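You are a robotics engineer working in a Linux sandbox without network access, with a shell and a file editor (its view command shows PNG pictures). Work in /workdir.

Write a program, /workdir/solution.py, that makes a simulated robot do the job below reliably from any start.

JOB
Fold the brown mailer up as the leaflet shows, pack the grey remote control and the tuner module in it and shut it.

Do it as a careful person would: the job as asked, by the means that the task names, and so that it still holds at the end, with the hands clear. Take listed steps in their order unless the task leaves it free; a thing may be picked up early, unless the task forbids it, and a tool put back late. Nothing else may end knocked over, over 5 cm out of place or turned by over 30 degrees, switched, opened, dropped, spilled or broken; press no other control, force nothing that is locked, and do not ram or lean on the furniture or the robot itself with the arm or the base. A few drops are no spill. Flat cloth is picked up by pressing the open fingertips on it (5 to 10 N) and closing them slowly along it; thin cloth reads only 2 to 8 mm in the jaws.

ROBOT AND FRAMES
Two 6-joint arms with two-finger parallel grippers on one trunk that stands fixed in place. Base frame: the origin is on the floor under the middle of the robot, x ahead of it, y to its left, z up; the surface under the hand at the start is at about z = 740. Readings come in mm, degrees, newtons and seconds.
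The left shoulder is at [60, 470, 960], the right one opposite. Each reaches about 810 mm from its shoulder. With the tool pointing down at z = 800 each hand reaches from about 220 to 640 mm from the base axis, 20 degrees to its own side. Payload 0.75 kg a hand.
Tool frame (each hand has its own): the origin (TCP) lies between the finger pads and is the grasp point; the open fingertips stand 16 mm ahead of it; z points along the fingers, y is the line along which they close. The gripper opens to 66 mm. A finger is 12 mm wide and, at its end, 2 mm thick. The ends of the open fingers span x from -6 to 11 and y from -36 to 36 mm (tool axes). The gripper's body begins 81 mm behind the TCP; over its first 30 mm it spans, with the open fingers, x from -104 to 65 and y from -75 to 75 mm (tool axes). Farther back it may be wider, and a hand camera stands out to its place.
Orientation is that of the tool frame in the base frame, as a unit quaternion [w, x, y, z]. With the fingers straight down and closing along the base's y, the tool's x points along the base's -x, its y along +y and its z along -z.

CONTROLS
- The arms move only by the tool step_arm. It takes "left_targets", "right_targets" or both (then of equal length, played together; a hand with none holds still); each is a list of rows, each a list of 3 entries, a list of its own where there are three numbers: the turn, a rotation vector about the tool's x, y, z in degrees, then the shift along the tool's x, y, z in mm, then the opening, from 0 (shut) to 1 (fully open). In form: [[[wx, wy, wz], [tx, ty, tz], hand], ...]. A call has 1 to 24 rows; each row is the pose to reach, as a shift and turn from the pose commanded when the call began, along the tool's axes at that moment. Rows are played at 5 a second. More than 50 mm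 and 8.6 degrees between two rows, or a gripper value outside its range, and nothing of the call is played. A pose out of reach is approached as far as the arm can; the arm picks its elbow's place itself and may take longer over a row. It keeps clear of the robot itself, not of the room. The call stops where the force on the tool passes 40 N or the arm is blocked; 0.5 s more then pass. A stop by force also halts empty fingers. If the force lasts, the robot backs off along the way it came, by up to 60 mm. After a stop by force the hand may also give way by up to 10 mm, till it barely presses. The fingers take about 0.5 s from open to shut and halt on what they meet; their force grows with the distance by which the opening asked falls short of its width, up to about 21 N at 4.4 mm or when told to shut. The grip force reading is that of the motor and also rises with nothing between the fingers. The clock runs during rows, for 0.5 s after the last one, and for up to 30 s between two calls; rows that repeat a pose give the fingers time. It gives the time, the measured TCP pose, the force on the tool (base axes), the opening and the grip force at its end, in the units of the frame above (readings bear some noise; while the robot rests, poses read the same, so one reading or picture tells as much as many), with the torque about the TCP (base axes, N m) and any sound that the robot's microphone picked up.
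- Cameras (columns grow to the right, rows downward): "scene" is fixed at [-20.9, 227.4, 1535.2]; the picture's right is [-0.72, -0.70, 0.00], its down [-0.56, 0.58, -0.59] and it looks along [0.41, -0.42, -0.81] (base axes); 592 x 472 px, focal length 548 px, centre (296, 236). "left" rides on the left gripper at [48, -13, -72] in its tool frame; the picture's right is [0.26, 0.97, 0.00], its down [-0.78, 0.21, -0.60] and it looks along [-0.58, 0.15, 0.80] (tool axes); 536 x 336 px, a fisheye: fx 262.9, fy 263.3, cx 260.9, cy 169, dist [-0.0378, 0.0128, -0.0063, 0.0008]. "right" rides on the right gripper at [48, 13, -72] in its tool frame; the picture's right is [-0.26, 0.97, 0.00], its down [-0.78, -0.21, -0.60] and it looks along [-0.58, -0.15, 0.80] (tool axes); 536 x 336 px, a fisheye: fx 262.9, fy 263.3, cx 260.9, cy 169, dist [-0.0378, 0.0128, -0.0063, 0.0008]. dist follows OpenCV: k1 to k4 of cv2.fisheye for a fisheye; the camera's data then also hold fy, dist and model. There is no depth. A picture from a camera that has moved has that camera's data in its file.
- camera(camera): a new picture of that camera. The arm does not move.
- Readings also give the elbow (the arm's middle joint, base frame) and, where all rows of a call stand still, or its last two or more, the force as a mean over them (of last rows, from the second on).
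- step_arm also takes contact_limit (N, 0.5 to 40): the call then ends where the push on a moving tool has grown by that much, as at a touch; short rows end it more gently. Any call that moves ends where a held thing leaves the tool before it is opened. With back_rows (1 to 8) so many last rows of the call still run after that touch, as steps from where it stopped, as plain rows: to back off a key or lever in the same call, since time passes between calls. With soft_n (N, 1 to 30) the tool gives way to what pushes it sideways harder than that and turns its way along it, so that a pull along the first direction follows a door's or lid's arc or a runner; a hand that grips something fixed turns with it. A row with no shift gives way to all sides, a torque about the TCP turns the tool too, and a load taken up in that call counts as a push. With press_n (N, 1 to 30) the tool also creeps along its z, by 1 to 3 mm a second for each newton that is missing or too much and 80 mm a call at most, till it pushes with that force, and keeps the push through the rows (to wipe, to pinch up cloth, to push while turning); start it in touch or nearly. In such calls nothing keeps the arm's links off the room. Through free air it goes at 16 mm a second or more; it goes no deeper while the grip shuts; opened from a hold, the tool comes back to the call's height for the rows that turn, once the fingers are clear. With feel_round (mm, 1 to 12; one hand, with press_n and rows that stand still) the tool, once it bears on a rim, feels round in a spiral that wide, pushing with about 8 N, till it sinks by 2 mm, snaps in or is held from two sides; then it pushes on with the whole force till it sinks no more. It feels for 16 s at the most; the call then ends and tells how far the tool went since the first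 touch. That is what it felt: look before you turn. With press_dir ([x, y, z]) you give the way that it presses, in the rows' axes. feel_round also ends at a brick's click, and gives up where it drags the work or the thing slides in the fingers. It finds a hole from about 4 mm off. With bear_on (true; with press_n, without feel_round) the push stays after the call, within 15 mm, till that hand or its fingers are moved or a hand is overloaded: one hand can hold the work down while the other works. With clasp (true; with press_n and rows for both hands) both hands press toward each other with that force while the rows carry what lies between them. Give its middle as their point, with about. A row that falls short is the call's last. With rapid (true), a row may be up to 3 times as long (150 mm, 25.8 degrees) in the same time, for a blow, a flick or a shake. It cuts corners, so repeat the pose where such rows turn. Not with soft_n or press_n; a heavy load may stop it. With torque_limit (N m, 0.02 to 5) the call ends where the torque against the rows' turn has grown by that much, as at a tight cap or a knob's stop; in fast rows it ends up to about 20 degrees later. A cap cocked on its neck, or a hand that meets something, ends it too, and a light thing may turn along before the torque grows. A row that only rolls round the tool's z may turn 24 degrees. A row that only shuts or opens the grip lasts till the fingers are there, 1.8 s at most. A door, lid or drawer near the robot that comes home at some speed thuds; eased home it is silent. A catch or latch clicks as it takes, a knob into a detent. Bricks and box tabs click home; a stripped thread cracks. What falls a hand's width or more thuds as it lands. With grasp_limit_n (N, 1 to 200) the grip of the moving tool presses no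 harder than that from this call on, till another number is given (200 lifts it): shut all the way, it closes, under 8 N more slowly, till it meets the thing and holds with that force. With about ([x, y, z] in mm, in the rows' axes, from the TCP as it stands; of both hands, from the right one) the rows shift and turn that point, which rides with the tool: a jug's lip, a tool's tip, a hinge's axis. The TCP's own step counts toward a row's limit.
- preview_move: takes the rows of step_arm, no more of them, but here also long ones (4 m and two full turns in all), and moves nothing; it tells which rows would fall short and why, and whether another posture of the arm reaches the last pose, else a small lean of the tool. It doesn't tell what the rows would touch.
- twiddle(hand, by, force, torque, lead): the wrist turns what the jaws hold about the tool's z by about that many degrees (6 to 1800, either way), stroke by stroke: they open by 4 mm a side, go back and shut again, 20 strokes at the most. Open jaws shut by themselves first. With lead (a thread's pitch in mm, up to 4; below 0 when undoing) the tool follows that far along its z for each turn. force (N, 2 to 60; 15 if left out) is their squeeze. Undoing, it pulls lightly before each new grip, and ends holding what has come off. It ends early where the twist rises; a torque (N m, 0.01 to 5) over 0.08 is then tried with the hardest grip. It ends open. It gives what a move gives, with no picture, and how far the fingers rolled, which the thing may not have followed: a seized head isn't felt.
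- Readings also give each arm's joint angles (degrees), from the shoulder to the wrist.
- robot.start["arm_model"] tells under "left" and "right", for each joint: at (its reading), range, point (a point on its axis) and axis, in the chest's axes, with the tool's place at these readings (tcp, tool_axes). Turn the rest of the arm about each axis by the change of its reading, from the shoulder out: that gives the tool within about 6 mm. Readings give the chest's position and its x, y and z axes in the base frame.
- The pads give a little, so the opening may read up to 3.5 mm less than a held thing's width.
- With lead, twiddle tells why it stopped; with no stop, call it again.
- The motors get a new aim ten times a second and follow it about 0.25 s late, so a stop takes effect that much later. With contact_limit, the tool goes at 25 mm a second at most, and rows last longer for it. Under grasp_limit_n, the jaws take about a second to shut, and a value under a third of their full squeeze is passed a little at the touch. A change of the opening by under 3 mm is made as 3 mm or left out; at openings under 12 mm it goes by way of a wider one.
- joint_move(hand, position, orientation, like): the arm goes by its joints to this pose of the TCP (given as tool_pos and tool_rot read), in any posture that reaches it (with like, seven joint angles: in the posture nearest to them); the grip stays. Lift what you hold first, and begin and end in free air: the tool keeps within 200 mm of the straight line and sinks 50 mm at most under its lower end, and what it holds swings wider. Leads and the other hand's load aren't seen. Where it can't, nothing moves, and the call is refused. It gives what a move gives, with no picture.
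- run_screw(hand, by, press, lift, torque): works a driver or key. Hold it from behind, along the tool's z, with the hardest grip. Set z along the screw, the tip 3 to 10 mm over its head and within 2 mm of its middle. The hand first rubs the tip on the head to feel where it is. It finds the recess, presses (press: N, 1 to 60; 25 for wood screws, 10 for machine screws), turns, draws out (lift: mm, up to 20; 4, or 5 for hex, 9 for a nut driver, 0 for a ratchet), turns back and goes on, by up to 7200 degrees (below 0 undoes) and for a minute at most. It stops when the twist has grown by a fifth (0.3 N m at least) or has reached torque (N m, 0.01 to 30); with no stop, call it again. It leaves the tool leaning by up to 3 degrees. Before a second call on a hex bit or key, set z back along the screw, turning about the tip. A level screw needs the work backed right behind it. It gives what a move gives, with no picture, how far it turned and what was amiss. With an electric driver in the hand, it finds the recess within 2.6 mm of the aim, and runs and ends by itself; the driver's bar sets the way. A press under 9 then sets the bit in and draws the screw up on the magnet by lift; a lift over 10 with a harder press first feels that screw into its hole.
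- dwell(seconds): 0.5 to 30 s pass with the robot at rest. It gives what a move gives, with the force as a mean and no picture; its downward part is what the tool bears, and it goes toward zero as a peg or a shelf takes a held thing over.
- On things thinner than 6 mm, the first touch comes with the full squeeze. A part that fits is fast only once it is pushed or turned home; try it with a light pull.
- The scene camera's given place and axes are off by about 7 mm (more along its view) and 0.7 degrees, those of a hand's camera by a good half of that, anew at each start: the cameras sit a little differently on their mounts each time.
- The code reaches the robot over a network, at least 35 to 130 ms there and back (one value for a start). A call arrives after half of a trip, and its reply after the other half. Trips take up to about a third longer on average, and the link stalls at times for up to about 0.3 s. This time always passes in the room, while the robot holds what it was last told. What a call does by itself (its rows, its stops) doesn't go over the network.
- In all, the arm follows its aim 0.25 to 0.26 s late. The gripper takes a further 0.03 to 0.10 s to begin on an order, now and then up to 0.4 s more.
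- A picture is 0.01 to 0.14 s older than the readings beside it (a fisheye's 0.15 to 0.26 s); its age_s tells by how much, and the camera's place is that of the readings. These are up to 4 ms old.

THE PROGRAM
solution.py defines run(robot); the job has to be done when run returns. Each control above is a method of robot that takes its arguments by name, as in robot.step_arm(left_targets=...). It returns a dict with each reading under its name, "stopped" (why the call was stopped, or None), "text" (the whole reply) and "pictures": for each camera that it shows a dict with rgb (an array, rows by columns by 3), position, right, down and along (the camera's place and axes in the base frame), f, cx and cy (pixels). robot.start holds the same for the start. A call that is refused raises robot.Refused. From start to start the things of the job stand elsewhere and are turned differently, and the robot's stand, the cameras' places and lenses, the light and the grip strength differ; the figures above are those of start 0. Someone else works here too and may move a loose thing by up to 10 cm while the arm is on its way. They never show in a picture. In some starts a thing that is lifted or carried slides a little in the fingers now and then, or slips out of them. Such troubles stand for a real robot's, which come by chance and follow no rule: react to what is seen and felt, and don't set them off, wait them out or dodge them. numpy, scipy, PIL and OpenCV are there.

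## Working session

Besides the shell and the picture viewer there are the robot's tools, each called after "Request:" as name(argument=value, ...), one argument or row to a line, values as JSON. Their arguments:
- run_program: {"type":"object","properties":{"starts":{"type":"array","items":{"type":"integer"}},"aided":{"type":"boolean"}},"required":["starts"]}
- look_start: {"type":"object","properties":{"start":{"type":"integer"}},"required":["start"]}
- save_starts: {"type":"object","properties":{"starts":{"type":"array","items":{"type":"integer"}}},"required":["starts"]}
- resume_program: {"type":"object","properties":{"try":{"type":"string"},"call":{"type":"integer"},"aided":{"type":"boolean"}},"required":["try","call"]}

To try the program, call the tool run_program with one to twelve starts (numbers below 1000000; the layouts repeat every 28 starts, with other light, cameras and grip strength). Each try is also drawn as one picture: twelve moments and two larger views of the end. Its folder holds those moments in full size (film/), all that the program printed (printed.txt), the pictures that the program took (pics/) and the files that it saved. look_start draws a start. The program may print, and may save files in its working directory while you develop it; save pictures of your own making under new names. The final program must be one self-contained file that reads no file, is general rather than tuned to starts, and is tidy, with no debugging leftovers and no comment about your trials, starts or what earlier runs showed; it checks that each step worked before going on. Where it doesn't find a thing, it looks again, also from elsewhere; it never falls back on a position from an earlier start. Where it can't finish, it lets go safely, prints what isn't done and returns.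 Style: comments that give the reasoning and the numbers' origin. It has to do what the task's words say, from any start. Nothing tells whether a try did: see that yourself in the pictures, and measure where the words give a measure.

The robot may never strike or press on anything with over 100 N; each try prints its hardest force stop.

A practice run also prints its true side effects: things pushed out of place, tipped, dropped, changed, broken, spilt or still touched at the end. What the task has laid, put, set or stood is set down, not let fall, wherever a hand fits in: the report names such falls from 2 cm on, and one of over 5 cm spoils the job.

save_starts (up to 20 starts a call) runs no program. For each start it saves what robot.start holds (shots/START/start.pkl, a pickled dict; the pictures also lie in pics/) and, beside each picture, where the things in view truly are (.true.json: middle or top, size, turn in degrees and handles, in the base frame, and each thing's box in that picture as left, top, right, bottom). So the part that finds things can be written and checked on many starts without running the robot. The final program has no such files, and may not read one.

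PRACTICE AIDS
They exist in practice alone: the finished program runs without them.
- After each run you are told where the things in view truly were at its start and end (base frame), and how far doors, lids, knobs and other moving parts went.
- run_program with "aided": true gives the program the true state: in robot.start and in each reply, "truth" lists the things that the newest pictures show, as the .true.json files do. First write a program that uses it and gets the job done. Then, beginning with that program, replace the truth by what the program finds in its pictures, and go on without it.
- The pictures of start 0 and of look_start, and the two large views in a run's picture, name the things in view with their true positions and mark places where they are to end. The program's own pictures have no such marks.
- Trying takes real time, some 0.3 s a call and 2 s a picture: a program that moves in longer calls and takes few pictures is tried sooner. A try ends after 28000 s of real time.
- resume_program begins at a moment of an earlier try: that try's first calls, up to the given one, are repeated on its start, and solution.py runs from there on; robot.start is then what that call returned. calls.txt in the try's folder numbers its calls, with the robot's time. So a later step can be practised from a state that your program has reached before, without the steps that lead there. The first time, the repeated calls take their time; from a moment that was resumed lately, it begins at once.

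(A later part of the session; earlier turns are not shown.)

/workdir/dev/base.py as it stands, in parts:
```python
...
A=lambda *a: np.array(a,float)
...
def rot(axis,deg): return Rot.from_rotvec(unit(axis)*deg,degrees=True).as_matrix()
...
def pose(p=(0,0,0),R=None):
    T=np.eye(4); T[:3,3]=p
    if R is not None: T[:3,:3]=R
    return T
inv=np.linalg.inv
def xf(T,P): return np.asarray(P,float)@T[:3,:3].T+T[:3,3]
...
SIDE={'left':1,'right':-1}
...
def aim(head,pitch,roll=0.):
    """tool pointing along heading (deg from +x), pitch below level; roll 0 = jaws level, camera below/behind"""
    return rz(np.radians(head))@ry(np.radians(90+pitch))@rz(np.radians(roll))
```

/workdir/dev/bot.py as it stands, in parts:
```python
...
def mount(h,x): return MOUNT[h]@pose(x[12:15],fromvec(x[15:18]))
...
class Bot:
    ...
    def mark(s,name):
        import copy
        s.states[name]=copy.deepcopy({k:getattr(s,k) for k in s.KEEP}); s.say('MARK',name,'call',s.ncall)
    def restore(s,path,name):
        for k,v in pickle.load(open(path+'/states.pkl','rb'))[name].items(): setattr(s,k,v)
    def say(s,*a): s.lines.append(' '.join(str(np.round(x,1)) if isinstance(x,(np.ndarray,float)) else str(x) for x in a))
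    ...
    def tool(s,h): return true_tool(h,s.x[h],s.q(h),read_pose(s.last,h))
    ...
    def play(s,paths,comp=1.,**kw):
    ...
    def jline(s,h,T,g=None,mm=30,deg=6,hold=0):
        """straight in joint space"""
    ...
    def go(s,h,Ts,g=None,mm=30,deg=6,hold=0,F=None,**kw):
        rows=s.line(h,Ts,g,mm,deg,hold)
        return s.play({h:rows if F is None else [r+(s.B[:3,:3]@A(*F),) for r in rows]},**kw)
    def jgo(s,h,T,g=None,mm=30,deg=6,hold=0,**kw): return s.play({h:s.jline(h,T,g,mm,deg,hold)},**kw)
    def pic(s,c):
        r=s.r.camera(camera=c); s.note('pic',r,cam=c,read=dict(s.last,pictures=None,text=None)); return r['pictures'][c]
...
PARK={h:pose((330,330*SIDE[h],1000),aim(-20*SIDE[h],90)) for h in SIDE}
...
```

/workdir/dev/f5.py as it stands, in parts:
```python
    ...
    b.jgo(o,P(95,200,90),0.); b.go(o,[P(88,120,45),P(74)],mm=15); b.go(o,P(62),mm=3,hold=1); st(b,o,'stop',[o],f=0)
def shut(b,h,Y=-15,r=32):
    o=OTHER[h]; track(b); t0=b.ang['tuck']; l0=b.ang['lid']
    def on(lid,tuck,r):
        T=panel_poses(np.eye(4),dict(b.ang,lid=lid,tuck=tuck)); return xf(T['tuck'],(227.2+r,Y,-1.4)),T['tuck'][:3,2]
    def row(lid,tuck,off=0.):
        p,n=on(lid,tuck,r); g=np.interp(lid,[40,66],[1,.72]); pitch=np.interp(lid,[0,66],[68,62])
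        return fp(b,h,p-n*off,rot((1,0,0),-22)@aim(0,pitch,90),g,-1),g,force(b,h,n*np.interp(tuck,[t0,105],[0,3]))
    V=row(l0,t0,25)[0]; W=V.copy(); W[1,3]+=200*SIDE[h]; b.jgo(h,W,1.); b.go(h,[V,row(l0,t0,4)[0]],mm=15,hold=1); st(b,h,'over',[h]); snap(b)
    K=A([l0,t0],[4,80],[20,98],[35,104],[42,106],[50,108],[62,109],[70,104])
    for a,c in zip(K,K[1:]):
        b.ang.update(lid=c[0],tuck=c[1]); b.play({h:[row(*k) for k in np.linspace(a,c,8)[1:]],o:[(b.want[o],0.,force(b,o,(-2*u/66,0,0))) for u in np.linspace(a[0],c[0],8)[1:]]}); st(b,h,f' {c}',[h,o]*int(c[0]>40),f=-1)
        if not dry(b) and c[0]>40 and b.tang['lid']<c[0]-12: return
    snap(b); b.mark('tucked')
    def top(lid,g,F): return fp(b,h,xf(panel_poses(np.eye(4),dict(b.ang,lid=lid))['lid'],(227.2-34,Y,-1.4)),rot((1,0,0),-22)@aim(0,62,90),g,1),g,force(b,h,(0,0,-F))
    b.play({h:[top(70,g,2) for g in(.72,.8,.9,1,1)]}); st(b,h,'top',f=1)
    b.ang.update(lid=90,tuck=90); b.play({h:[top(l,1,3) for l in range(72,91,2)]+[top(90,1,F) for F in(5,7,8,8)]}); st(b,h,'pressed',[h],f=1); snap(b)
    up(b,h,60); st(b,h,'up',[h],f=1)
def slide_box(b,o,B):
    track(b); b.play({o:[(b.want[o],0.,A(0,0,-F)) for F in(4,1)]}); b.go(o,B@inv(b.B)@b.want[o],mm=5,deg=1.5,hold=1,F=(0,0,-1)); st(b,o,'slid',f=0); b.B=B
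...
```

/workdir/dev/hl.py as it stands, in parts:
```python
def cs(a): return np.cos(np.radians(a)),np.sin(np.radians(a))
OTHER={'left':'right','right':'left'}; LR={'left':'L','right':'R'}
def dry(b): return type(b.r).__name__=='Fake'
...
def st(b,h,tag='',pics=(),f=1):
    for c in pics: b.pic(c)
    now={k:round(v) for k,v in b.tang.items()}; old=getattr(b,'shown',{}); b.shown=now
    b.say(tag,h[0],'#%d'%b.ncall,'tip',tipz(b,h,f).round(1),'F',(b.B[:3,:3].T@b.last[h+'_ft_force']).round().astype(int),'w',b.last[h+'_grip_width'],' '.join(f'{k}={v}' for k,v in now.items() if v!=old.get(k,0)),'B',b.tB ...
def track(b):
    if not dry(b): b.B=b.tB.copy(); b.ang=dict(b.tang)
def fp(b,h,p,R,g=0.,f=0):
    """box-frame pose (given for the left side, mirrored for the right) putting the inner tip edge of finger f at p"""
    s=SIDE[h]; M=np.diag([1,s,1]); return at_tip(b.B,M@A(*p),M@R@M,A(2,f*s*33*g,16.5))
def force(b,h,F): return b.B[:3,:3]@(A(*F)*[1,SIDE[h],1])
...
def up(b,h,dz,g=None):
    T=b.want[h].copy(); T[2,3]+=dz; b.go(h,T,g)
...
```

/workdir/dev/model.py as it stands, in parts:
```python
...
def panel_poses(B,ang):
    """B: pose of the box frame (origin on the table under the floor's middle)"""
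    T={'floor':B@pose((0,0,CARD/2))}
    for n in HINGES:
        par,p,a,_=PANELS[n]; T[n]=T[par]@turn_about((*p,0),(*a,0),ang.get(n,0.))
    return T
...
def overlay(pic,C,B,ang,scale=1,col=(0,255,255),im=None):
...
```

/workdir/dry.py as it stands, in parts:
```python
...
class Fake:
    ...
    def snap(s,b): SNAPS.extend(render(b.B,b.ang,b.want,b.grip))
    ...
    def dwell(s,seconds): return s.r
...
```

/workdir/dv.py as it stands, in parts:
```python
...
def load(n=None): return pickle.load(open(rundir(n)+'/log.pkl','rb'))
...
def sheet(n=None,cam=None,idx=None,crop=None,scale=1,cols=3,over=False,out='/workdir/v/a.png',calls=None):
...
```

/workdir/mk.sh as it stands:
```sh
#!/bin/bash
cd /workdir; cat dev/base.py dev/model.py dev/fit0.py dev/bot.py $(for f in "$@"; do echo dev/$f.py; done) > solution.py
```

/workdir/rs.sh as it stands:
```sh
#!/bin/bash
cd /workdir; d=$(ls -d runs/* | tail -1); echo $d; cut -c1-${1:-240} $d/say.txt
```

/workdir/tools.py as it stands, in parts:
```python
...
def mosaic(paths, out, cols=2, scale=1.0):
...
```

```bash
cd /workdir && ./rs.sh 150 && python3 -c "
from dv import *
sheet(None,cols=4,scale=.6)"
```

```text
runs/071_start10
nudge r #357 tip [ 17.2  60.7 124.2] F [-4 -4  4] w 0.0 fearL=90 outerL=90 topL=93 innerL=86 fearR=90 outerR=90 topR=84 innerR=96 front=90 back=90 lid
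off r #358 tip [ 17.2 167.8 123.9] F [ 5  2 -6] w 0.0 wingR=92 B [364.   9.] 3
MARK nudged call 358
over r #361 tip [ 97.3  -6.8 212.9] F [10 13  2] w 65.8 lid=1 tuck=55 B [364.   9.] 3
 [ 4. 80.] r #362 tip [ 15.5 -16.2 176.2] F [6 8 4] w 65.5 back=91 lid=11 tuck=73 B [364.   9.] 3
 [20. 98.] r #363 tip [-10.4 -16.6 156.9] F [2 6 8] w 65.8 lid=26 tuck=94 B [364.   9.] 3
 [ 35. 104.] r #364 tip [-29.  -17.1 136.3] F [-4  1  7] w 66.1 back=90 lid=42 tuck=104 B [364.  10.] 3
 [ 42. 106.] r #367 tip [-38.5 -17.3 117.8] F [-5  1  9] w 66.1 lid=56 B [365.  10.] 3
 [ 50. 108.] r #370 tip [-42.3 -17.1 104.4] F [-5  2  8] w 60.2 lid=62 tuck=103 B [369.  11.] 4
 [ 62. 109.] r #373 tip [-43.4 -14.2  83.2] F [-2  2  6] w 51.0 lid=65 tuck=111 B [370.  11.] 6
 [ 70. 104.] r #376 tip [-45.8 -12.1  68.7] F [-3  1  5] w 48.7 lid=70 tuck=112 B [369.  10.] 6
MARK tucked call 376
top r #377 tip [ -6.6 -11.6  92.1] F [ 1 -3 10] w 64.7 front=88 back=91 lid=71 tuck=102 B [355.  19.] 4
pressed r #379 tip [ -7.6 -16.9  90.6] F [ -4 -15  36] w 61.9 front=90 back=90 tuck=104 B [355.  26.] 4
up r #381 tip [-18.4 -12.8 117.3] F [ 1  0 -5] w 66.1 front=88 lid=70 tuck=101 B [346.  23.] 6
MARK shut call 382
later r #383 tip [-18.4 -12.8 117.3] F [ 1  0 -5] w 66.1  B [346.  23.] 6
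```

View /workdir/v/a.png

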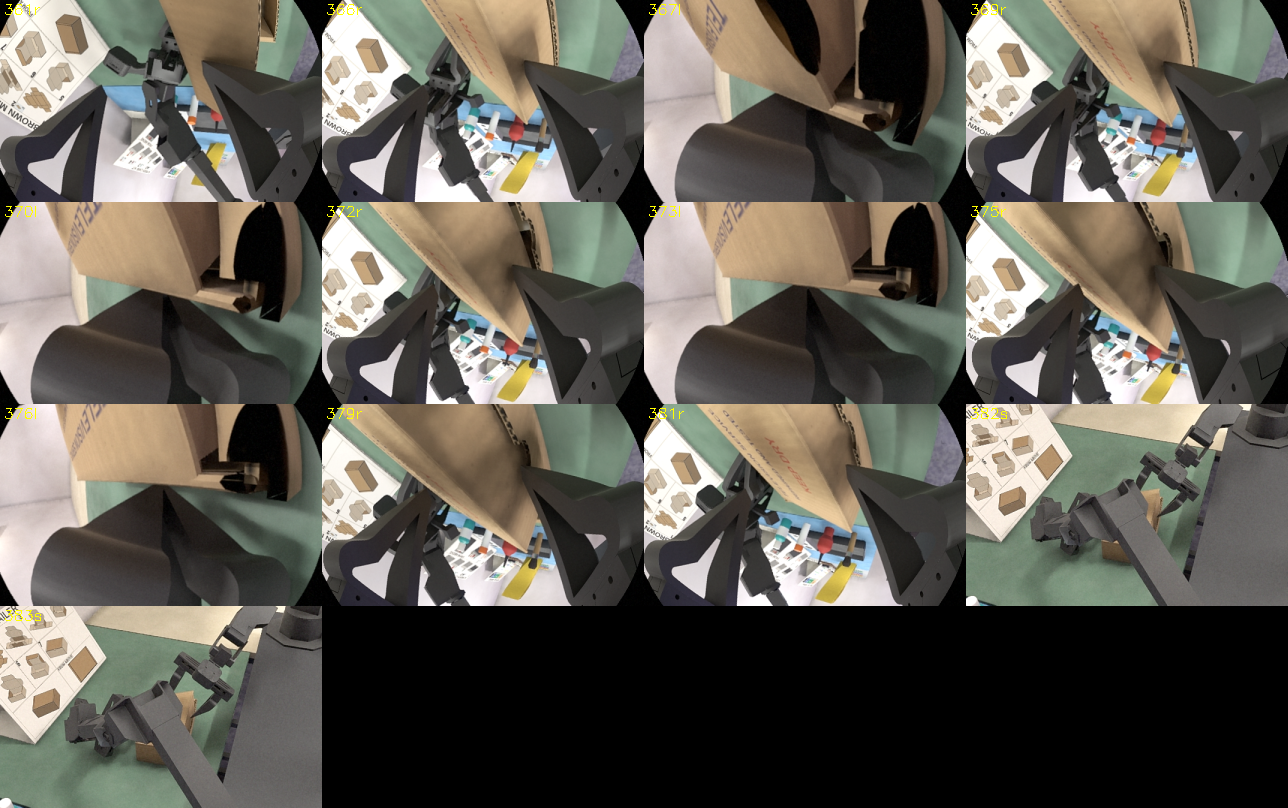

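```bash
cd /workdir && python3 - <<'EOF'
s=open('/workdir/dev/f5.py').read()
i=s.index("    def top(lid,g,F)"); j=s.index("def slide_box")
s=s[:i]+'''    press_lid(b,h)
def press_lid(b,h):
    b.go(h,b.want[h]@pose((0,0,-3)),.9,hold=1); b.go(h,b.want[h]@pose((0,0,-50))); st(b,h,'off',[h]); track(b)
    def top(lid,F,off=0): return fp(b,h,xf(panel_poses(np.eye(4),dict(b.ang,lid=lid))['lid'],(227.2-20,0,-1.4-off)),rot((1,0,0),-22)@aim(0,80,90)),0.,force(b,h,(0,0,-F))
    b.go(h,top(66,0,20)[0],0.,hold=2); b.ang.update(lid=90,tuck=90)
    for ll in(range(66,81,2),range(82,91,2)): b.play({h:[top(l,3) for l in ll]}); st(b,h,'down',f=0)
    b.play({h:[top(90,F) for F in(5,7,8,8)]}); st(b,h,'pressed',[h],f=0); snap(b)
    up(b,h,60); st(b,h,'up',[h],f=0)
'''+s[j:]
s=s.replace("K=A([l0,t0],[4,80],[20,98],[35,104],[42,106],[50,108],[62,109],[70,104])","K=A([l0,t0],[4,80],[20,100],[35,108],[50,114],[62,114],[70,108])").replace("[h,o]*int(c[0]>40)","[h]*int(c[0]>40)")
open('/workdir/dev/f5.py','w').write(s)
EOF
cat > dev/m.py <<'EOF'
def main(b):
    b.restore('/workdir/runs/071_start10','nudged'); b.ang.update(b.tang); h,o='right','left'
    shut(b,h); b.go(o,fp(b,o,(95,200,90),aim(-114,30,-90))); b.play({k:b.jline(k,PARK[k]) for k in SIDE}); b.pic('scene'); b.mark('shut')
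    if not dry(b): b.r.dwell(seconds=20); st(b,h,'later',['scene'])
EOF
./mk.sh hl f1 f2 f3 f4 f5 m && python3 dry.py 10 71 nudged | grep -v lroot/back
```

```text
dry ok 17 calls
```

Request:
resume_program(
  try="071_start10",
  call=358,
  aided=true,
)

```text
start 10: the program ran to its end; ended at 728 s after 13 calls; force stops 0; side effects: none; picture: runs/072_start10/film.png
truly, at the start (base frame, mm): brown mailer middle [372.0, -4.0, 741.0], turned -90.0 degrees; grey remote control middle [371.0, -353.0, 749.0], turned 87.0 degrees; brown mailer inside top [376.0, -3.0, 743.0], turned -90.0 degrees; tuner module middle [395.0, 300.0, 748.0], turned 51.0 degrees; brown mailer right front ear middle [287.0, -119.0, 741.0], turned to -0.0 degrees (shut 90.0, open 0.0); brown mailer right outer wall middle [372.0, -128.0, 741.0], turned to -0.0 degrees (shut 90.0, open 0.0); brown mailer right wall top middle [373.0, -161.0, 741.0], turned to 0.0 degrees (shut 90.0, open 0.0); brown mailer right inner wall middle [373.0, -195.0, 741.0], turned to 0.0 degrees (shut 90.0, open 0.0); brown mailer left front ear middle [285.0, 111.0, 741.0], turned to -0.0 degrees (shut 90.0, open 0.0); brown mailer front wall middle [285.0, -4.0, 741.0], turned to 0.0 degrees (shut 90.0, open 0.0); brown mailer left outer wall middle [371.0, 120.0, 741.0], turned to -0.0 degrees (shut 90.0, open 0.0); brown mailer right back ear middle [458.0, -118.0, 741.0], turned to 0.0 degrees (shut 90.0, open 0.0); brown mailer left wall top middle [370.0, 154.0, 741.0], turned to 0.0 degrees (shut 90.0, open 0.0); brown mailer left inner wall middle [370.0, 188.0, 741.0], turned to 0.0 degrees (shut 90.0, open 0.0); brown mailer back wall middle [459.0, -3.0, 741.0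], turned to -0.0 degrees (shut 90.0, open 0.0); brown mailer left back ear middle [456.0, 112.0, 741.0], turned to 0.0 degrees (shut 90.0, open 0.0)
truly, at the end (base frame, mm): brown mailer middle [356.0, 0.0, 741.0], turned -85.0 degrees; grey remote control middle [387.0, 3.0, 752.0], turned -174.0 degrees; brown mailer inside top [360.0, 0.0, 743.0], turned -85.0 degrees; tuner module middle [326.0, -6.0, 751.0], turned 9.0 degrees; lens brush middle [325.0, 377.0, 789.0], turned -90.0 degrees; air blower middle [400.0, 377.0, 796.0], turned -90.0 degrees; swab tube middle [475.0, 377.0, 785.0], turned -90.0 degrees; brown mailer left lid wing middle [371.0, 83.0, 853.0], turned to 92.0 degrees (shut 90.0, open 0.0); brown mailer right lid wing middle [388.0, -86.0, 853.0], turned to 74.7 degrees (shut 90.0, open 0.0); screen cleaner middle [550.0, 377.0, 792.0], turned -90.0 degrees; brown mailer left wall top middle [347.0, 90.0, 802.0], turned to 93.2 degrees (shut 90.0, open 0.0); brown mailer right wall top middle [364.0, -90.0, 803.0], turned to 83.5 degrees (shut 90.0, open 0.0); brown mailer left outer wall middle [347.0, 93.0, 772.0], turned to 89.6 degrees (shut 90.0, open 0.0); brown mailer right front ear middle [333.0, -93.0, 771.0], turned to 89.5 degrees (shut 90.0, open 0.0); brown mailer right outer wall middle [364.0, -93.0, 772.0], turned to 89.6 degrees (shut 90.0, open 0.0); brown mailer left inner wall middle [348.0, 86.0, 772.0], turned to 86.1 degrees (shut 90.0, open 0.0)
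truly, parts that move: brown mailer right front ear turns from 90 (shut) to 0 (open) degrees: -0 at the start, -0 to 89.5 on the way, 89.5 at the end; brown mailer right outer wall turns from 90 (shut) to 0 (open) degrees: -0 at the start, -0 to 89.6 on the way, 89.6 at the end; brown mailer right wall top turns from 90 (shut) to 0 (open) degrees: 0 at the start, 0 to 83.5 on the way, 83.5 at the end; brown mailer right inner wall turns from 90 (shut) to 0 (open) degrees: 0 at the start, 0 to 95.8 on the way, 95.8 at the end; brown mailer left front ear turns from 90 (shut) to 0 (open) degrees: -0 at the start, -0 to 89.5 on the way, 89.5 at the end; brown mailer front wall turns from 90 (shut) to 0 (open) degrees: 0 at the start, 0 to 90 on the way, 90 at the end; brown mailer left outer wall turns from 90 (shut) to 0 (open) degrees: -0 at the start, -0 to 89.6 on the way, 89.6 at the end; brown mailer right back ear turns from 90 (shut) to 0 (open) degrees: 0 at the start, 0 to 0 on the way, 0 at the end
```

```bash
cd /workdir && ./rs.sh 150 && python3 -c "
from dv import *
sheet(None,cols=4,scale=.6)"
```

```text
runs/072_start10
over r #361 tip [ 97.6  -6.2 212.9] F [ 9 11  1] w 65.8 fearL=90 outerL=90 topL=93 innerL=86 fearR=90 outerR=90 topR=84 innerR=96 front=90 back=90 lid
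 [ 4. 80.] r #362 tip [ 14.7 -16.9 176.1] F [7 9 5] w 65.8 back=91 lid=10 tuck=78 B [364.   9.] 3
 [ 20. 100.] r #363 tip [-10.4 -17.1 155.9] F [3 7 8] w 65.8 lid=24 tuck=98 B [364.   9.] 3
 [ 35. 108.] r #364 tip [-25.6 -17.  134.3] F [-2  4  7] w 66.1 lid=35 tuck=115 B [364.   9.] 3
 [ 50. 114.] r #366 tip [-19.4  -4.  100.7] F [0 0 3] w 59.1 lid=18 tuck=63 B [357.   8.] 5
MARK shut call 369
later r #370 tip [-42.4 366.4 241.5] F [6 3 0] w 59.1 wingR=75 B [356.   0.] 5
```

View /workdir/v/a.png

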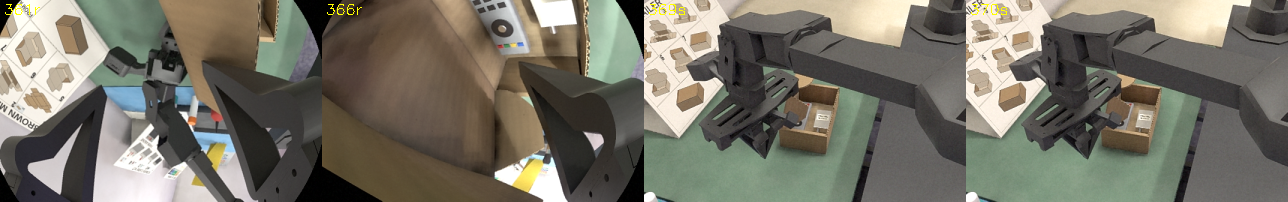

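```bash
cd /workdir && python3 - <<'EOF'
from dv import *
ims=[]
for n,c in((71,366),(70,362)):
  for e in load(n):
    if e['kind']=='pic' and e['ncall']==c:
        h=e['cam']; pic=e['r']['pictures'][h]; C=e['tool'][h]@mount(h,e['x'][h])
        im=overlay(pic,C,e['tB'],e['tang'],im=np.clip(pic['rgb'][...,::-1].astype(float)**.8*3.2,0,255).astype(np.uint8).copy()); ims.append(im); print({k:e['tang'][k] for k in('lid','tuck','back')},xf(inv(e['tB'])@e['tool'][h],(2,33,16.5)).round(1),pic.get('age_s'))
mosaic(ims,'v/a.png',2,1)
for n in (71,72):
  for e in load(n)[:22]:
    if e['kind']=='move':
        T=panel_poses(e['tB'],e['tang'])['tuck']; w=e['r']['right_grip_width']; print(n,e['ncall'],e['tang']['lid'],e['tang']['tuck'],(xf(inv(T)@e['tool']['right'],(2,w/2,16.5))-[227.2,0,0]).round(1))
EOF
```

```text
{'lid': 56.0, 'tuck': 103.8, 'back': 90.0} [-38.6  16.1 118.3] 0.201
{'lid': 35.6, 'tuck': 114.2, 'back': 91.2} [-23.9  16.9 136.7] 0.189
71 356 -0.8 52.9 [   5.7 -168.8   64.1]
71 357 -0.6 52.9 [  2.9 -68.3  62.9]
71 358 -0.6 52.9 [   5.7 -175.4   65.5]
71 359 -0.6 52.9 [  39.5 -184.5  -13.3]
71 360 1.1 55.2 [25.8 15.9 -4.3]
71 362 10.6 73.1 [16.5 16.  -5.3]
71 363 25.8 94.1 [13.9 16.4 -5.1]
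71 364 41.6 103.8 [12.2 15.9 -4.8]
71 365 55.9 103.8 [ 6.9 16.2 -2. ]
71 368 61.7 103.2 [11.7 16.  -3.8]
71 371 65.1 110.9 [25.9 14.8 -3.5]
71 374 70.0 111.5 [30.9 13.8 -3.6]
71 377 71.1 101.7 [34.1 14.6 -3.3]
72 359 -0.6 52.9 [  39.4 -184.9  -13.5]
72 360 1.1 55.6 [25.6 15.6 -4.7]
72 362 9.6 77.8 [19.7 16.8 -5.6]
72 363 24.4 98.0 [17.  16.9 -5.2]
72 364 35.4 115.1 [20.8 16.9 -5.2]
72 365 17.7 63.2 [21.7  4.8 68.8]
72 367 17.8 63.2 [20.9  4.9 69.4]
72 368 17.8 63.2 [  90.7 -298.4  -64. ]
```

View /workdir/v/a.png

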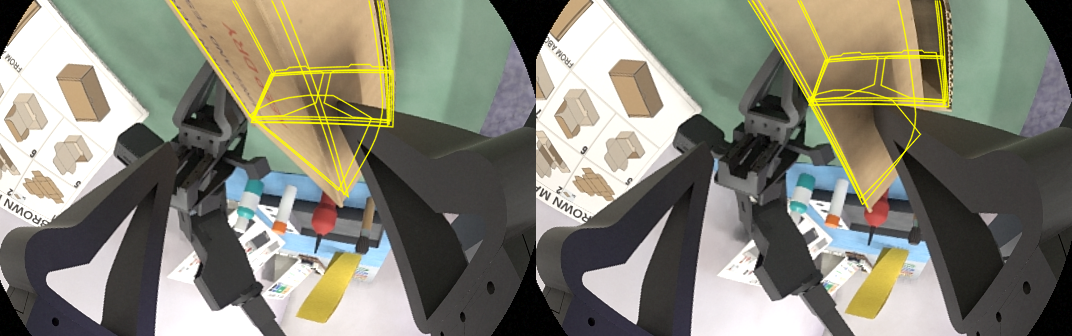

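```bash
cd /workdir && python3 - <<'EOF'
s=open('/workdir/dev/f5.py').read()
i=s.index("def shut"); j=s.index("def press_lid")
s=s[:i]+'''def shut(b,h,Y=0,r=40,tau=118):
    o=OTHER[h]; track(b); t0=b.ang['tuck']; l0=b.ang['lid']; lean=rot((1,0,0),-12)
    def spots(lid,tuck):
        T=panel_poses(np.eye(4),dict(b.ang,lid=lid,tuck=tuck)); return xf(T['tuck'],(227.2+r,Y,-1.4)),xf(T['lid'],(227.2-r,Y,-1.4)),T['tuck'][:3,2]
    def row(lid,tuck,pitch,g,off=0.):
        p,_,n=spots(lid,tuck); return fp(b,h,p-n*off,lean@aim(0,pitch,90),g,-1),g,force(b,h,n*np.interp(tuck,[t0,100],[0,2.5]))
    def clamp(lid,tuck,F,more=0):
        p,q,_=spots(lid,tuck); d=q-p; g=(np.linalg.norm(d)+more)/66; c,s=cs(lid)
        return fp(b,h,q,lean@aim(0,np.degrees(np.arctan2(d[0],d[2])),90),g,1),g,force(b,h,(-c*1.2,0,-s*1.2-F))
    V=row(l0,t0,72,1,25)[0]; W=V.copy(); W[1,3]+=200*SIDE[h]; b.jgo(h,W,1.); b.go(h,[V,row(l0,t0,72,1,4)[0]],mm=15,hold=1); st(b,h,'over',[h]); snap(b)
    def show(tag):
        st(b,h,tag,[h],f=-1); T=panel_poses(b.tB,b.tang); w=b.last[h+'_grip_width']/2*SIDE[h]
        b.say('    r',xf(inv(T['tuck'])@b.tool(h),(2,-w,16.5))-[227.2,0,0],xf(inv(T['lid'])@b.tool(h),(2,w,16.5))-[227.2,0,0],b.last[h+'_grasp_force'])
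    K=A([l0,t0,72,1],[9,80,92,1],[20,98,108,1])
    for a,c in zip(K,K[1:]):
        b.ang.update(lid=c[0],tuck=c[1]); b.play({h:[row(*k) for k in np.linspace(a,c,8)[1:]]}); show(f' {c}')
    b.ang.update(lid=24,tuck=tau); b.play({h:[clamp(l,t,F) for l,t,F in np.linspace((20,100,2.5),(24,tau,1.5),5)]+[clamp(24,tau,0)]}); show('clamp'); snap(b)
    for ll in(range(27,46,3),range(48,61,2),range(62,69,2)):
        b.ang.update(lid=ll[-1]); b.play({h:[clamp(l,tau,0) for l in ll]}); show(f' {ll[-1]}')
    snap(b); b.mark('tucked'); b.play({h:[clamp(69,tau,0,m) for m in(4,8,12,12)]}); show('loose')
    press_lid(b,h)
'''+s[j:].replace("b.go(h,b.want[h]@pose((0,0,-3)),.9,hold=1); ","")
open('/workdir/dev/f5.py','w').write(s)
EOF
./mk.sh hl f1 f2 f3 f4 f5 m && python3 dry.py 10 71 nudged | grep -v lroot/back
```

```text
363 ['shut:590', 'main:610'] 7  margin 10
365 ['shut:591', 'main:610'] 6  margin 11
dry ok 17 calls
```

View /workdir/v/b.png

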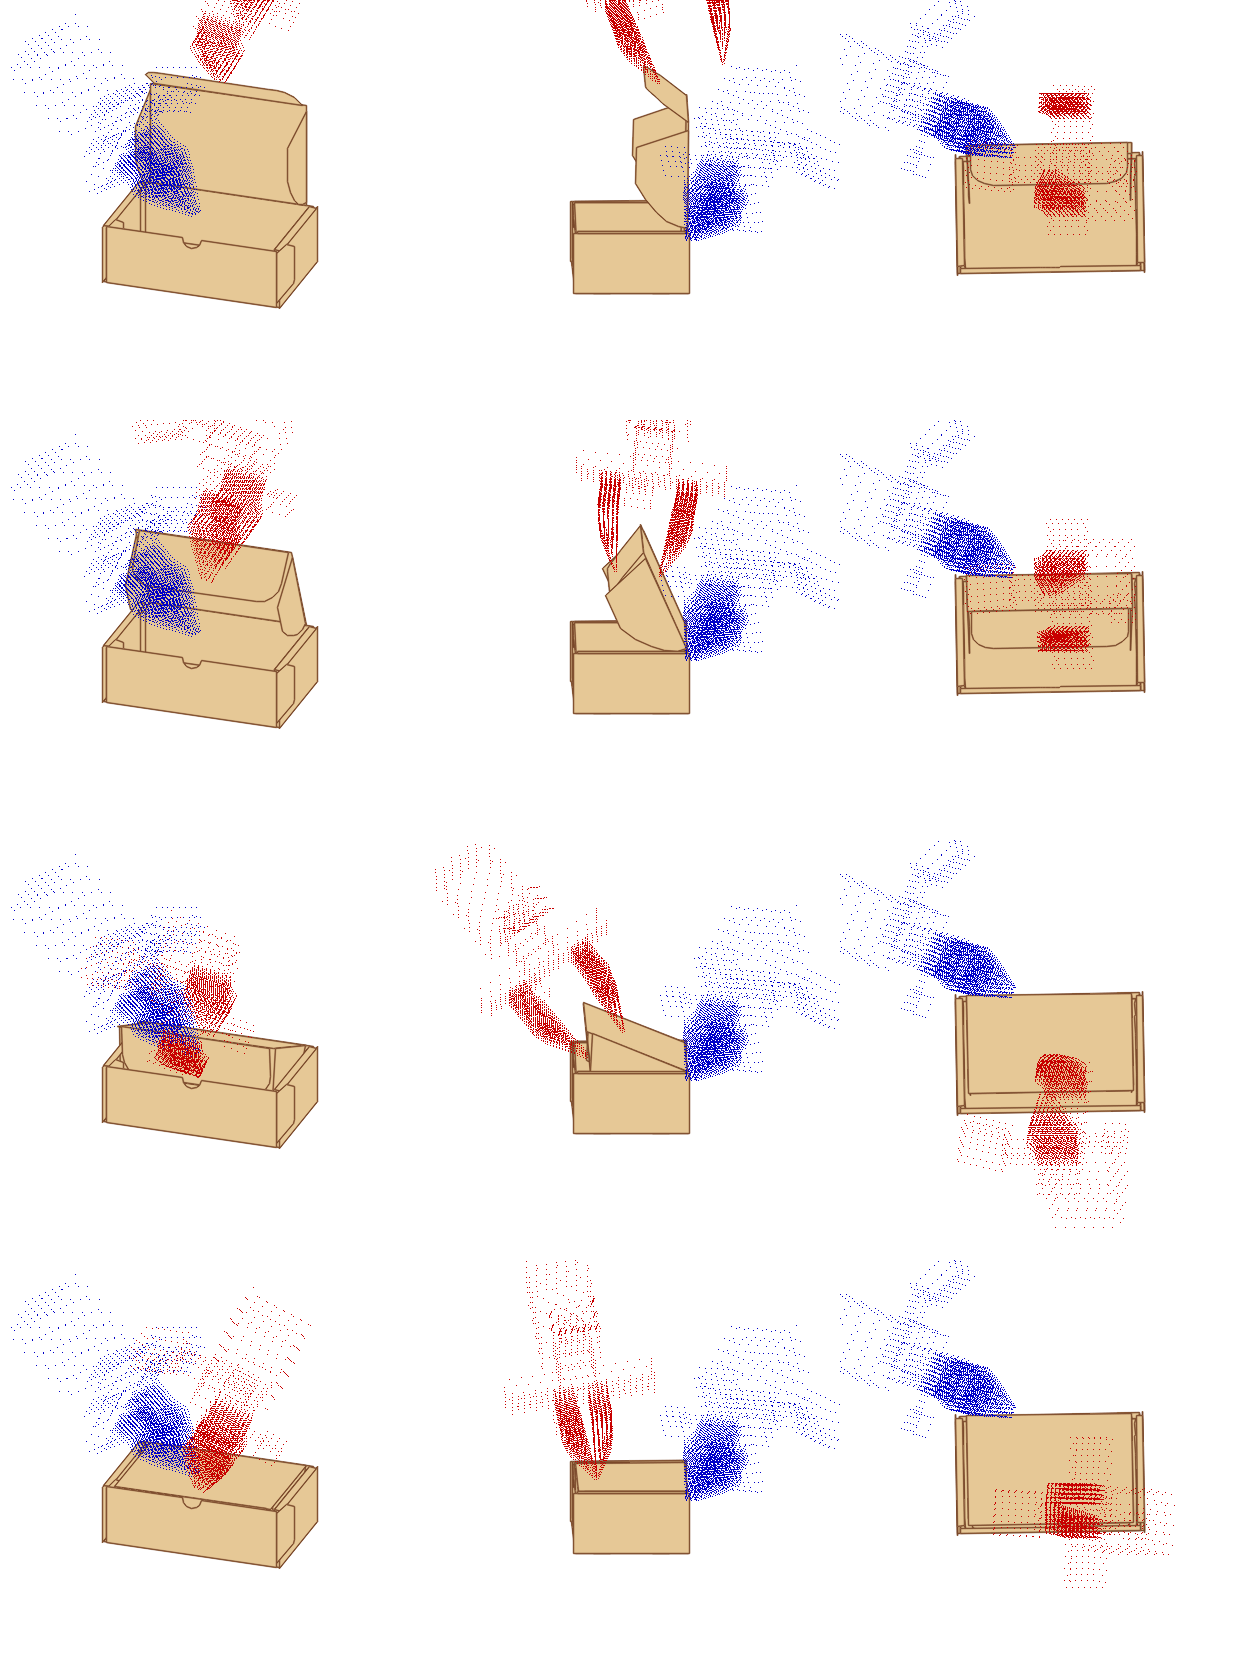

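Request:
resume_program(
  try="071_start10",
  call=358,
  aided=true,
)

```text
start 10: the program crashed; ended at 696 s after 5 calls; force stops 0; side effects: mailer flap is still touched; picture: runs/073_start10/film.png
truly, at the start (base frame, mm): brown mailer middle [372.0, -4.0, 741.0], turned -90.0 degrees; grey remote control middle [371.0, -353.0, 749.0], turned 87.0 degrees; brown mailer inside top [376.0, -3.0, 743.0], turned -90.0 degrees; tuner module middle [395.0, 300.0, 748.0], turned 51.0 degrees; brown mailer right front ear middle [287.0, -119.0, 741.0], turned to -0.0 degrees (shut 90.0, open 0.0); brown mailer right outer wall middle [372.0, -128.0, 741.0], turned to -0.0 degrees (shut 90.0, open 0.0); brown mailer right wall top middle [373.0, -161.0, 741.0], turned to 0.0 degrees (shut 90.0, open 0.0); brown mailer right inner wall middle [373.0, -195.0, 741.0], turned to 0.0 degrees (shut 90.0, open 0.0); brown mailer left front ear middle [285.0, 111.0, 741.0], turned to -0.0 degrees (shut 90.0, open 0.0); brown mailer front wall middle [285.0, -4.0, 741.0], turned to 0.0 degrees (shut 90.0, open 0.0); brown mailer left outer wall middle [371.0, 120.0, 741.0], turned to -0.0 degrees (shut 90.0, open 0.0); brown mailer right back ear middle [458.0, -118.0, 741.0], turned to 0.0 degrees (shut 90.0, open 0.0); brown mailer left wall top middle [370.0, 154.0, 741.0], turned to 0.0 degrees (shut 90.0, open 0.0); brown mailer left inner wall middle [370.0, 188.0, 741.0], turned to 0.0 degrees (shut 90.0, open 0.0); brown mailer back wall middle [459.0, -3.0, 741.0], turned to -0.0 degrees (shut 90.0, open 0.0); brown mailer left back ear middle [456.0, 112.0, 741.0], turned to 0.0 degrees (shut 90.0, open 0.0)
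truly, at the end (base frame, mm): brown mailer middle [364.0, 9.0, 741.0], turned -87.0 degrees; grey remote control middle [395.0, 11.0, 752.0], turned -177.0 degrees; tuner module middle [334.0, 5.0, 751.0], turned 6.0 degrees; brown mailer tuck flap middle [369.0, 10.0, 908.0], turned to 81.4 degrees (shut 90.0, open 0.0); brown mailer back wall middle [419.0, 12.0, 772.0], turned to 91.3 degrees (shut 90.0, open 0.0); brown mailer lid middle [407.0, 11.0, 856.0], turned to 10.8 degrees (shut 90.0, open 0.0); brown mailer left inner wall middle [360.0, 96.0, 772.0], turned to 86.1 degrees (shut 90.0, open 0.0); brown mailer left outer wall middle [360.0, 103.0, 772.0], turned to 89.6 degrees (shut 90.0, open 0.0); brown mailer left wall top middle [360.0, 100.0, 802.0], turned to 93.2 degrees (shut 90.0, open 0.0); brown mailer left lid wing middle [382.0, 92.0, 852.0], turned to 92.1 degrees (shut 90.0, open 0.0); brown mailer right lid wing middle [389.0, -71.0, 852.0], turned to 92.2 degrees (shut 90.0, open 0.0); brown mailer front wall middle [307.0, 7.0, 772.0], turned to 90.0 degrees (shut 90.0, open 0.0); brown mailer right inner wall middle [368.0, -77.0, 773.0], turned to 95.8 degrees (shut 90.0, open 0.0); brown mailer right wall top middle [368.0, -81.0, 803.0], turned to 83.5 degrees (shut 90.0, open 0.0); brown mailer right outer wall middle [368.0, -84.0, 772.0], turned to 89.6 degrees (shut 90.0, open 0.0); brown mailer right front ear middle [336.0, -82.0, 771.0], turned to 89.5 degrees (shut 90.0, open 0.0)
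truly, parts that move: brown mailer right front ear turns from 90 (shut) to 0 (open) degrees: -0 at the start, -0 to 89.5 on the way, 89.5 at the end; brown mailer right outer wall turns from 90 (shut) to 0 (open) degrees: -0 at the start, -0 to 89.6 on the way, 89.6 at the end; brown mailer right wall top turns from 90 (shut) to 0 (open) degrees: 0 at the start, 0 to 83.5 on the way, 83.5 at the end; brown mailer right inner wall turns from 90 (shut) to 0 (open) degrees: 0 at the start, 0 to 95.8 on the way, 95.8 at the end; brown mailer left front ear turns from 90 (shut) to 0 (open) degrees: -0 at the start, -0 to -0 on the way, -0 at the end; brown mailer front wall turns from 90 (shut) to 0 (open) degrees: 0 at the start, 0 to 90 on the way, 90 at the end; brown mailer left outer wall turns from 90 (shut) to 0 (open) degrees: -0 at the start, -0 to 89.6 on the way, 89.6 at the end; brown mailer right back ear turns from 90 (shut) to 0 (open) degrees: 0 at the start, 0 to 0 on the way, 0 at the end
Traceback (most recent call last):
  File "solution.py", line 337, in run
    try: main(b)
         ~~~~^^^
  File "solution.py", line 610, in main
    shut(b,h); b.go(o,fp(b,o,(95,200,90),aim(-114,30,-90))); b.play({k:b.jline(k,PARK[k]) for k in SIDE}); b.pic('scene'); b.mark('shut')
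    ~~~~^^^^^
  File "solution.py", line 590, in shut
    b.ang.update(lid=c[0],tuck=c[1]); b.play({h:[row(*k) for k in np.linspace(a,c,8)[1:]]}); show(f' {c}')
                                      ~~~~~~^^^^^^^^^^^^^^^^^^^^^^^^^^^^^^^^^^^^^^^^^^^^^^^
  File "solution.py", line 224, in play
    e=step(h,now[h],*goal[h]); d=err6(inv(now[h][0])@e[0])
  File "solution.py", line 218, in step
    if margin(q)<1: raise RuntimeError(f'{h} cannot reach {T[:3,3].round()} {q} from {prev[3]}')
                    ^^^^^^^^^^^^^^^^^^^^^^^^^^^^^^^^^^^^^^^^^^^^^^^^^^^^^^^^^^^^^^^^^^^^^^^^^^^^
RuntimeError: right cannot reach [383.  11. 894.] None from [ 49.10572096  62.82089276  19.45622981  18.64915785 101.86706566 -37.99152374]
```

```bash
cd /workdir && ./rs.sh 150 && python3 -c "
from dv import *
sheet(None,cols=4,scale=.6)"
```

```text
runs/073_start10
over r #361 tip [ 93.1   3.7 213.5] F [ 9 11  2] w 65.8 fearL=90 outerL=90 topL=93 innerL=86 fearR=90 outerR=90 topR=84 innerR=96 front=90 back=90 lid
 [ 9. 80. 92.  1.] r #363 tip [ -0.9  -0.6 171.7] F [-10 -11   1] w 66.1 back=91 lid=11 tuck=81 B [364.   9.] 3
    r [31.7  0.6 -3.9] [ -7.6   0.7 -33.3] 0.2
```

View /workdir/v/a.png

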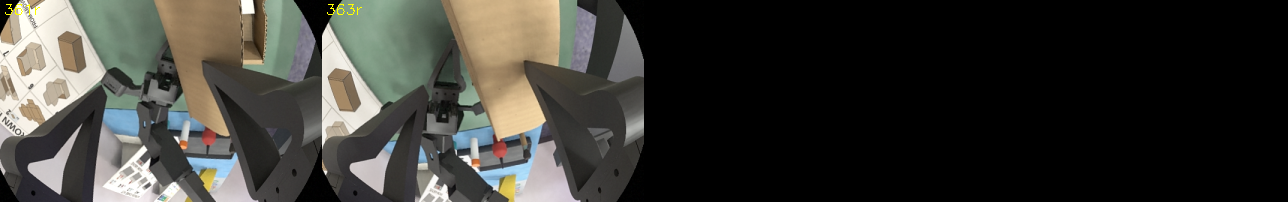

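```bash
cd /workdir && sed -i 's/def shut(b,h,Y=0/def shut(b,h,Y=10/; s/lean=rot((1,0,0),-12)/lean=rot((1,0,0),-24)/; s/\[9,80,92,1\],\[20,98,108,1\]/[10,80,86,1],[24,98,102,1]/; s/np.linspace((20,100,2.5),(24,tau,1.5),5)\]+\[clamp(24,tau,0)\]/np.linspace((24,100,2.5),(27,tau,1.5),5)]+[clamp(27,tau,0)]/; s/range(27,46,3)/range(30,46,3)/' dev/f5.py && python3 - <<'EOF'
s=open('/workdir/dev/f5.py').read()
s=s.replace("return fp(b,h,q,lean@aim(0,np.degrees(np.arctan2(d[0],d[2])),90),g,1),g","R=aim(0,np.degrees(np.arctan2(d[0],d[2])),90); return fp(b,h,q,rot(d,-24)@R,g,1),g")
s=s.replace("lean@aim(0,pitch,90),g,-1)","aim(0,pitch,90)@rot((0,1,0),-24),g,-1)")
open('/workdir/dev/f5.py','w').write(s)
EOF
sed -i "s/b.ang.update(b.tang);/b.ang.update(b.tang); b.B=b.tB;/" dev/m.py; ./mk.sh hl f1 f2 f3 f4 f5 m && python3 dry.py 10 71 nudged | grep -v lroot/back; python3 -c "
from dv import *
R=aim(0,90,90); print(R[:,1].round(2),(R@rot((0,1,0),-24))[:,2].round(2),(rot((1,0,0),-24)@R)[:,2].round(2))"
```

```text
dry ok 17 calls
[1. 0. 0.] [ 0.   -0.41 -0.91] [ 0.   -0.41 -0.91]
```

Request:
resume_program(
  try="071_start10",
  call=358,
  aided=true,
)

```text
start 10: the program ran to its end; ended at 745 s after 31 calls; force stops 0; side effects: mailer lid is still touched; mailer flap is still touched; picture: runs/074_start10/film.png
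truly, at the start (base frame, mm): brown mailer middle [372.0, -4.0, 741.0], turned -90.0 degrees; grey remote control middle [371.0, -353.0, 749.0], turned 87.0 degrees; brown mailer inside top [376.0, -3.0, 743.0], turned -90.0 degrees; tuner module middle [395.0, 300.0, 748.0], turned 51.0 degrees; brown mailer right front ear middle [287.0, -119.0, 741.0], turned to -0.0 degrees (shut 90.0, open 0.0); brown mailer right outer wall middle [372.0, -128.0, 741.0], turned to -0.0 degrees (shut 90.0, open 0.0); brown mailer right wall top middle [373.0, -161.0, 741.0], turned to 0.0 degrees (shut 90.0, open 0.0); brown mailer right inner wall middle [373.0, -195.0, 741.0], turned to 0.0 degrees (shut 90.0, open 0.0); brown mailer left front ear middle [285.0, 111.0, 741.0], turned to -0.0 degrees (shut 90.0, open 0.0); brown mailer front wall middle [285.0, -4.0, 741.0], turned to 0.0 degrees (shut 90.0, open 0.0); brown mailer left outer wall middle [371.0, 120.0, 741.0], turned to -0.0 degrees (shut 90.0, open 0.0); brown mailer right back ear middle [458.0, -118.0, 741.0], turned to 0.0 degrees (shut 90.0, open 0.0); brown mailer left wall top middle [370.0, 154.0, 741.0], turned to 0.0 degrees (shut 90.0, open 0.0); brown mailer left inner wall middle [370.0, 188.0, 741.0], turned to 0.0 degrees (shut 90.0, open 0.0); brown mailer back wall middle [459.0, -3.0, 741.0], turned to -0.0 degrees (shut 90.0, open 0.0); brown mailer left back ear middle [456.0, 112.0, 741.0], turned to 0.0 degrees (shut 90.0, open 0.0)
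truly, at the end (base frame, mm): brown mailer middle [296.0, -290.0, 899.0], turned -160.0 degrees; grey remote control middle [311.0, -322.0, 904.0], turned 107.0 degrees; tuner module middle [295.0, -285.0, 910.0], turned -73.0 degrees; brown mailer lid middle [357.0, -344.0, 999.0], turned to 2.2 degrees (shut 90.0, open 0.0); brown mailer right lid wing middle [280.0, -348.0, 1032.0], turned to 92.0 degrees (shut 90.0, open 0.0); brown mailer tuck flap middle [368.0, -318.0, 1047.0], turned to 102.0 degrees (shut 90.0, open 0.0); brown mailer back wall middle [324.0, -344.0, 921.0], turned to 88.7 degrees (shut 90.0, open 0.0); brown mailer right wall top middle [241.0, -318.0, 989.0], turned to 83.0 degrees (shut 90.0, open 0.0); brown mailer right back ear middle [238.0, -349.0, 956.0], turned to 89.5 degrees (shut 90.0, open 0.0); brown mailer right inner wall middle [233.0, -317.0, 960.0], turned to 96.2 degrees (shut 90.0, open 0.0); brown mailer left lid wing middle [422.0, -297.0, 972.0], turned to 92.0 degrees (shut 90.0, open 0.0); brown mailer right outer wall middle [226.0, -320.0, 962.0], turned to 89.6 degrees (shut 90.0, open 0.0); brown mailer front wall middle [291.0, -236.0, 934.0], turned to 89.6 degrees (shut 90.0, open 0.0); brown mailer right front ear middle [219.0, -288.0, 963.0], turned to 89.5 degrees (shut 90.0, open 0.0); brown mailer left wall top middle [398.0, -262.0, 922.0], turned to 92.5 degrees (shut 90.0, open 0.0); brown mailer left back ear middle [396.0, -292.0, 890.0], turned to 89.5 degrees (shut 90.0, open 0.0)
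truly, parts that move: brown mailer right front ear turns from 90 (shut) to 0 (open) degrees: -0 at the start, -0 to 89.5 on the way, 89.5 at the end; brown mailer right outer wall turns from 90 (shut) to 0 (open) degrees: -0 at the start, -0 to 89.6 on the way, 89.6 at the end; brown mailer right wall top turns from 90 (shut) to 0 (open) degrees: 0 at the start, 0 to 83.5 on the way, 83 at the end; brown mailer right inner wall turns from 90 (shut) to 0 (open) degrees: 0 at the start, 0 to 96.2 on the way, 96.2 at the end; brown mailer left front ear turns from 90 (shut) to 0 (open) degrees: -0 at the start, -0 to 89.5 on the way, 89.5 at the end; brown mailer front wall turns from 90 (shut) to 0 (open) degrees: 0 at the start, 0 to 90 on the way, 89.6 at the end; brown mailer left outer wall turns from 90 (shut) to 0 (open) degrees: -0 at the start, -0 to 89.6 on the way, 89.6 at the end; brown mailer right back ear turns from 90 (shut) to 0 (open) degrees: 0 at the start, 0 to 89.5 on the way, 89.5 at the end
```

```bash
cd /workdir && ./rs.sh 150 && python3 -c "
from dv import *
sheet(None,cols=4,scale=.6)"
```

```text
runs/074_start10
over r #361 tip [ 92.9   9.3 215.5] F [ 9 10  0] w 65.8 fearL=90 outerL=90 topL=93 innerL=86 fearR=90 outerR=90 topR=84 innerR=96 front=90 back=90 bea
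 [10. 80. 86.  1.] r #363 tip [ -3.8   8.3 171.7] F [-4 -4  3] w 65.8 back=91 lid=12 tuck=81 B [364.   9.] 3
    r [31.3 -8.3 -5.5] [ -1.   -8.2 -34.8] 0.1
 [ 24.  98. 102.   1.] r #365 tip [-20.8  12.4 139.3] F [-9 -7  3] w 66.1 lid=22 tuck=112 B [364.   9.] 3
    r [ 40.2 -12.4  -5.2] [-47.  -12.7 -15.5] 0.1
STOP stopped in row 6 (right hand): the held thing left the tool; the commanded pose is now the measured one
clamp r #367 tip [-21.    9.5 125.6] F [1 2 2] w 43.4 lid=24 tuck=128 B [359.  11.] 3
    r [ 42.9 -11.7  -4.5] [-44.5 -11.4  -0.9] 1.5
 45 r #369 tip [-37.8   9.  102.9] F [6 6 1] w 43.7 lid=39 B [357.  12.] 3
    r [ 44.9 -12.4  -5.3] [-43.1 -12.5  -0.6] 2.3
 60 r #371 tip [-44.2   8.2  79.8] F [1 1 6] w 43.7 lid=54 tuck=129 B [357.  12.] 3
    r [ 44.1 -11.5  -4.4] [-43.6 -11.8  -1.9] 3.2
 68 r #373 tip [-45.9   7.7  65.7] F [0 0 5] w 43.7 lid=64 tuck=128 B [357.  12.] 3
    r [ 42.4 -11.1  -3.6] [-44.1 -11.1  -2.9] 3.1
MARK tucked call 373
loose r #375 tip [-50.8   7.9  60.1] F [ 0 -1  9] w 54.9 lid=62 tuck=119 B [359.  12.] 3
    r [ 51.9 -11.2  -4.3] [-43.8 -11.3  -2.5] 0.1
off r #377 tip [-32.5  30.9 125.2] F [ 4  7 -4] w 55.7 front=89 lid=39 tuck=76 B [330.  -9.] 0
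down r #379 tip [-19.1   1.6  88. ] F [ 4  2 16] w 42.0 innerL=87 topR=83 front=90 back=90 lid=23 tuck=101 B [264.   9.] -2
down r #380 tip [-23.9   1.   70.1] F [ 4  2 12] w 42.0 topL=92 back=87 lid=53 tuck=102 B [245.  11.] -3
pressed r #382 tip [-24.2   0.8  68.5] F [ 6  3 15] w 42.0 back=86 lid=55 tuck=101 B [244.  11.] -3
up r #384 tip [-37.4   2.6 115.1] F [-1  0 -7] w 41.7 back=89 lid=2 tuck=102 B [260.   8.] -3
MARK shut call 387
later r #388 tip [  5.  343.7 243.3] F [ 7  3 -1] w 41.7  B [ 296. -290.] -70
```

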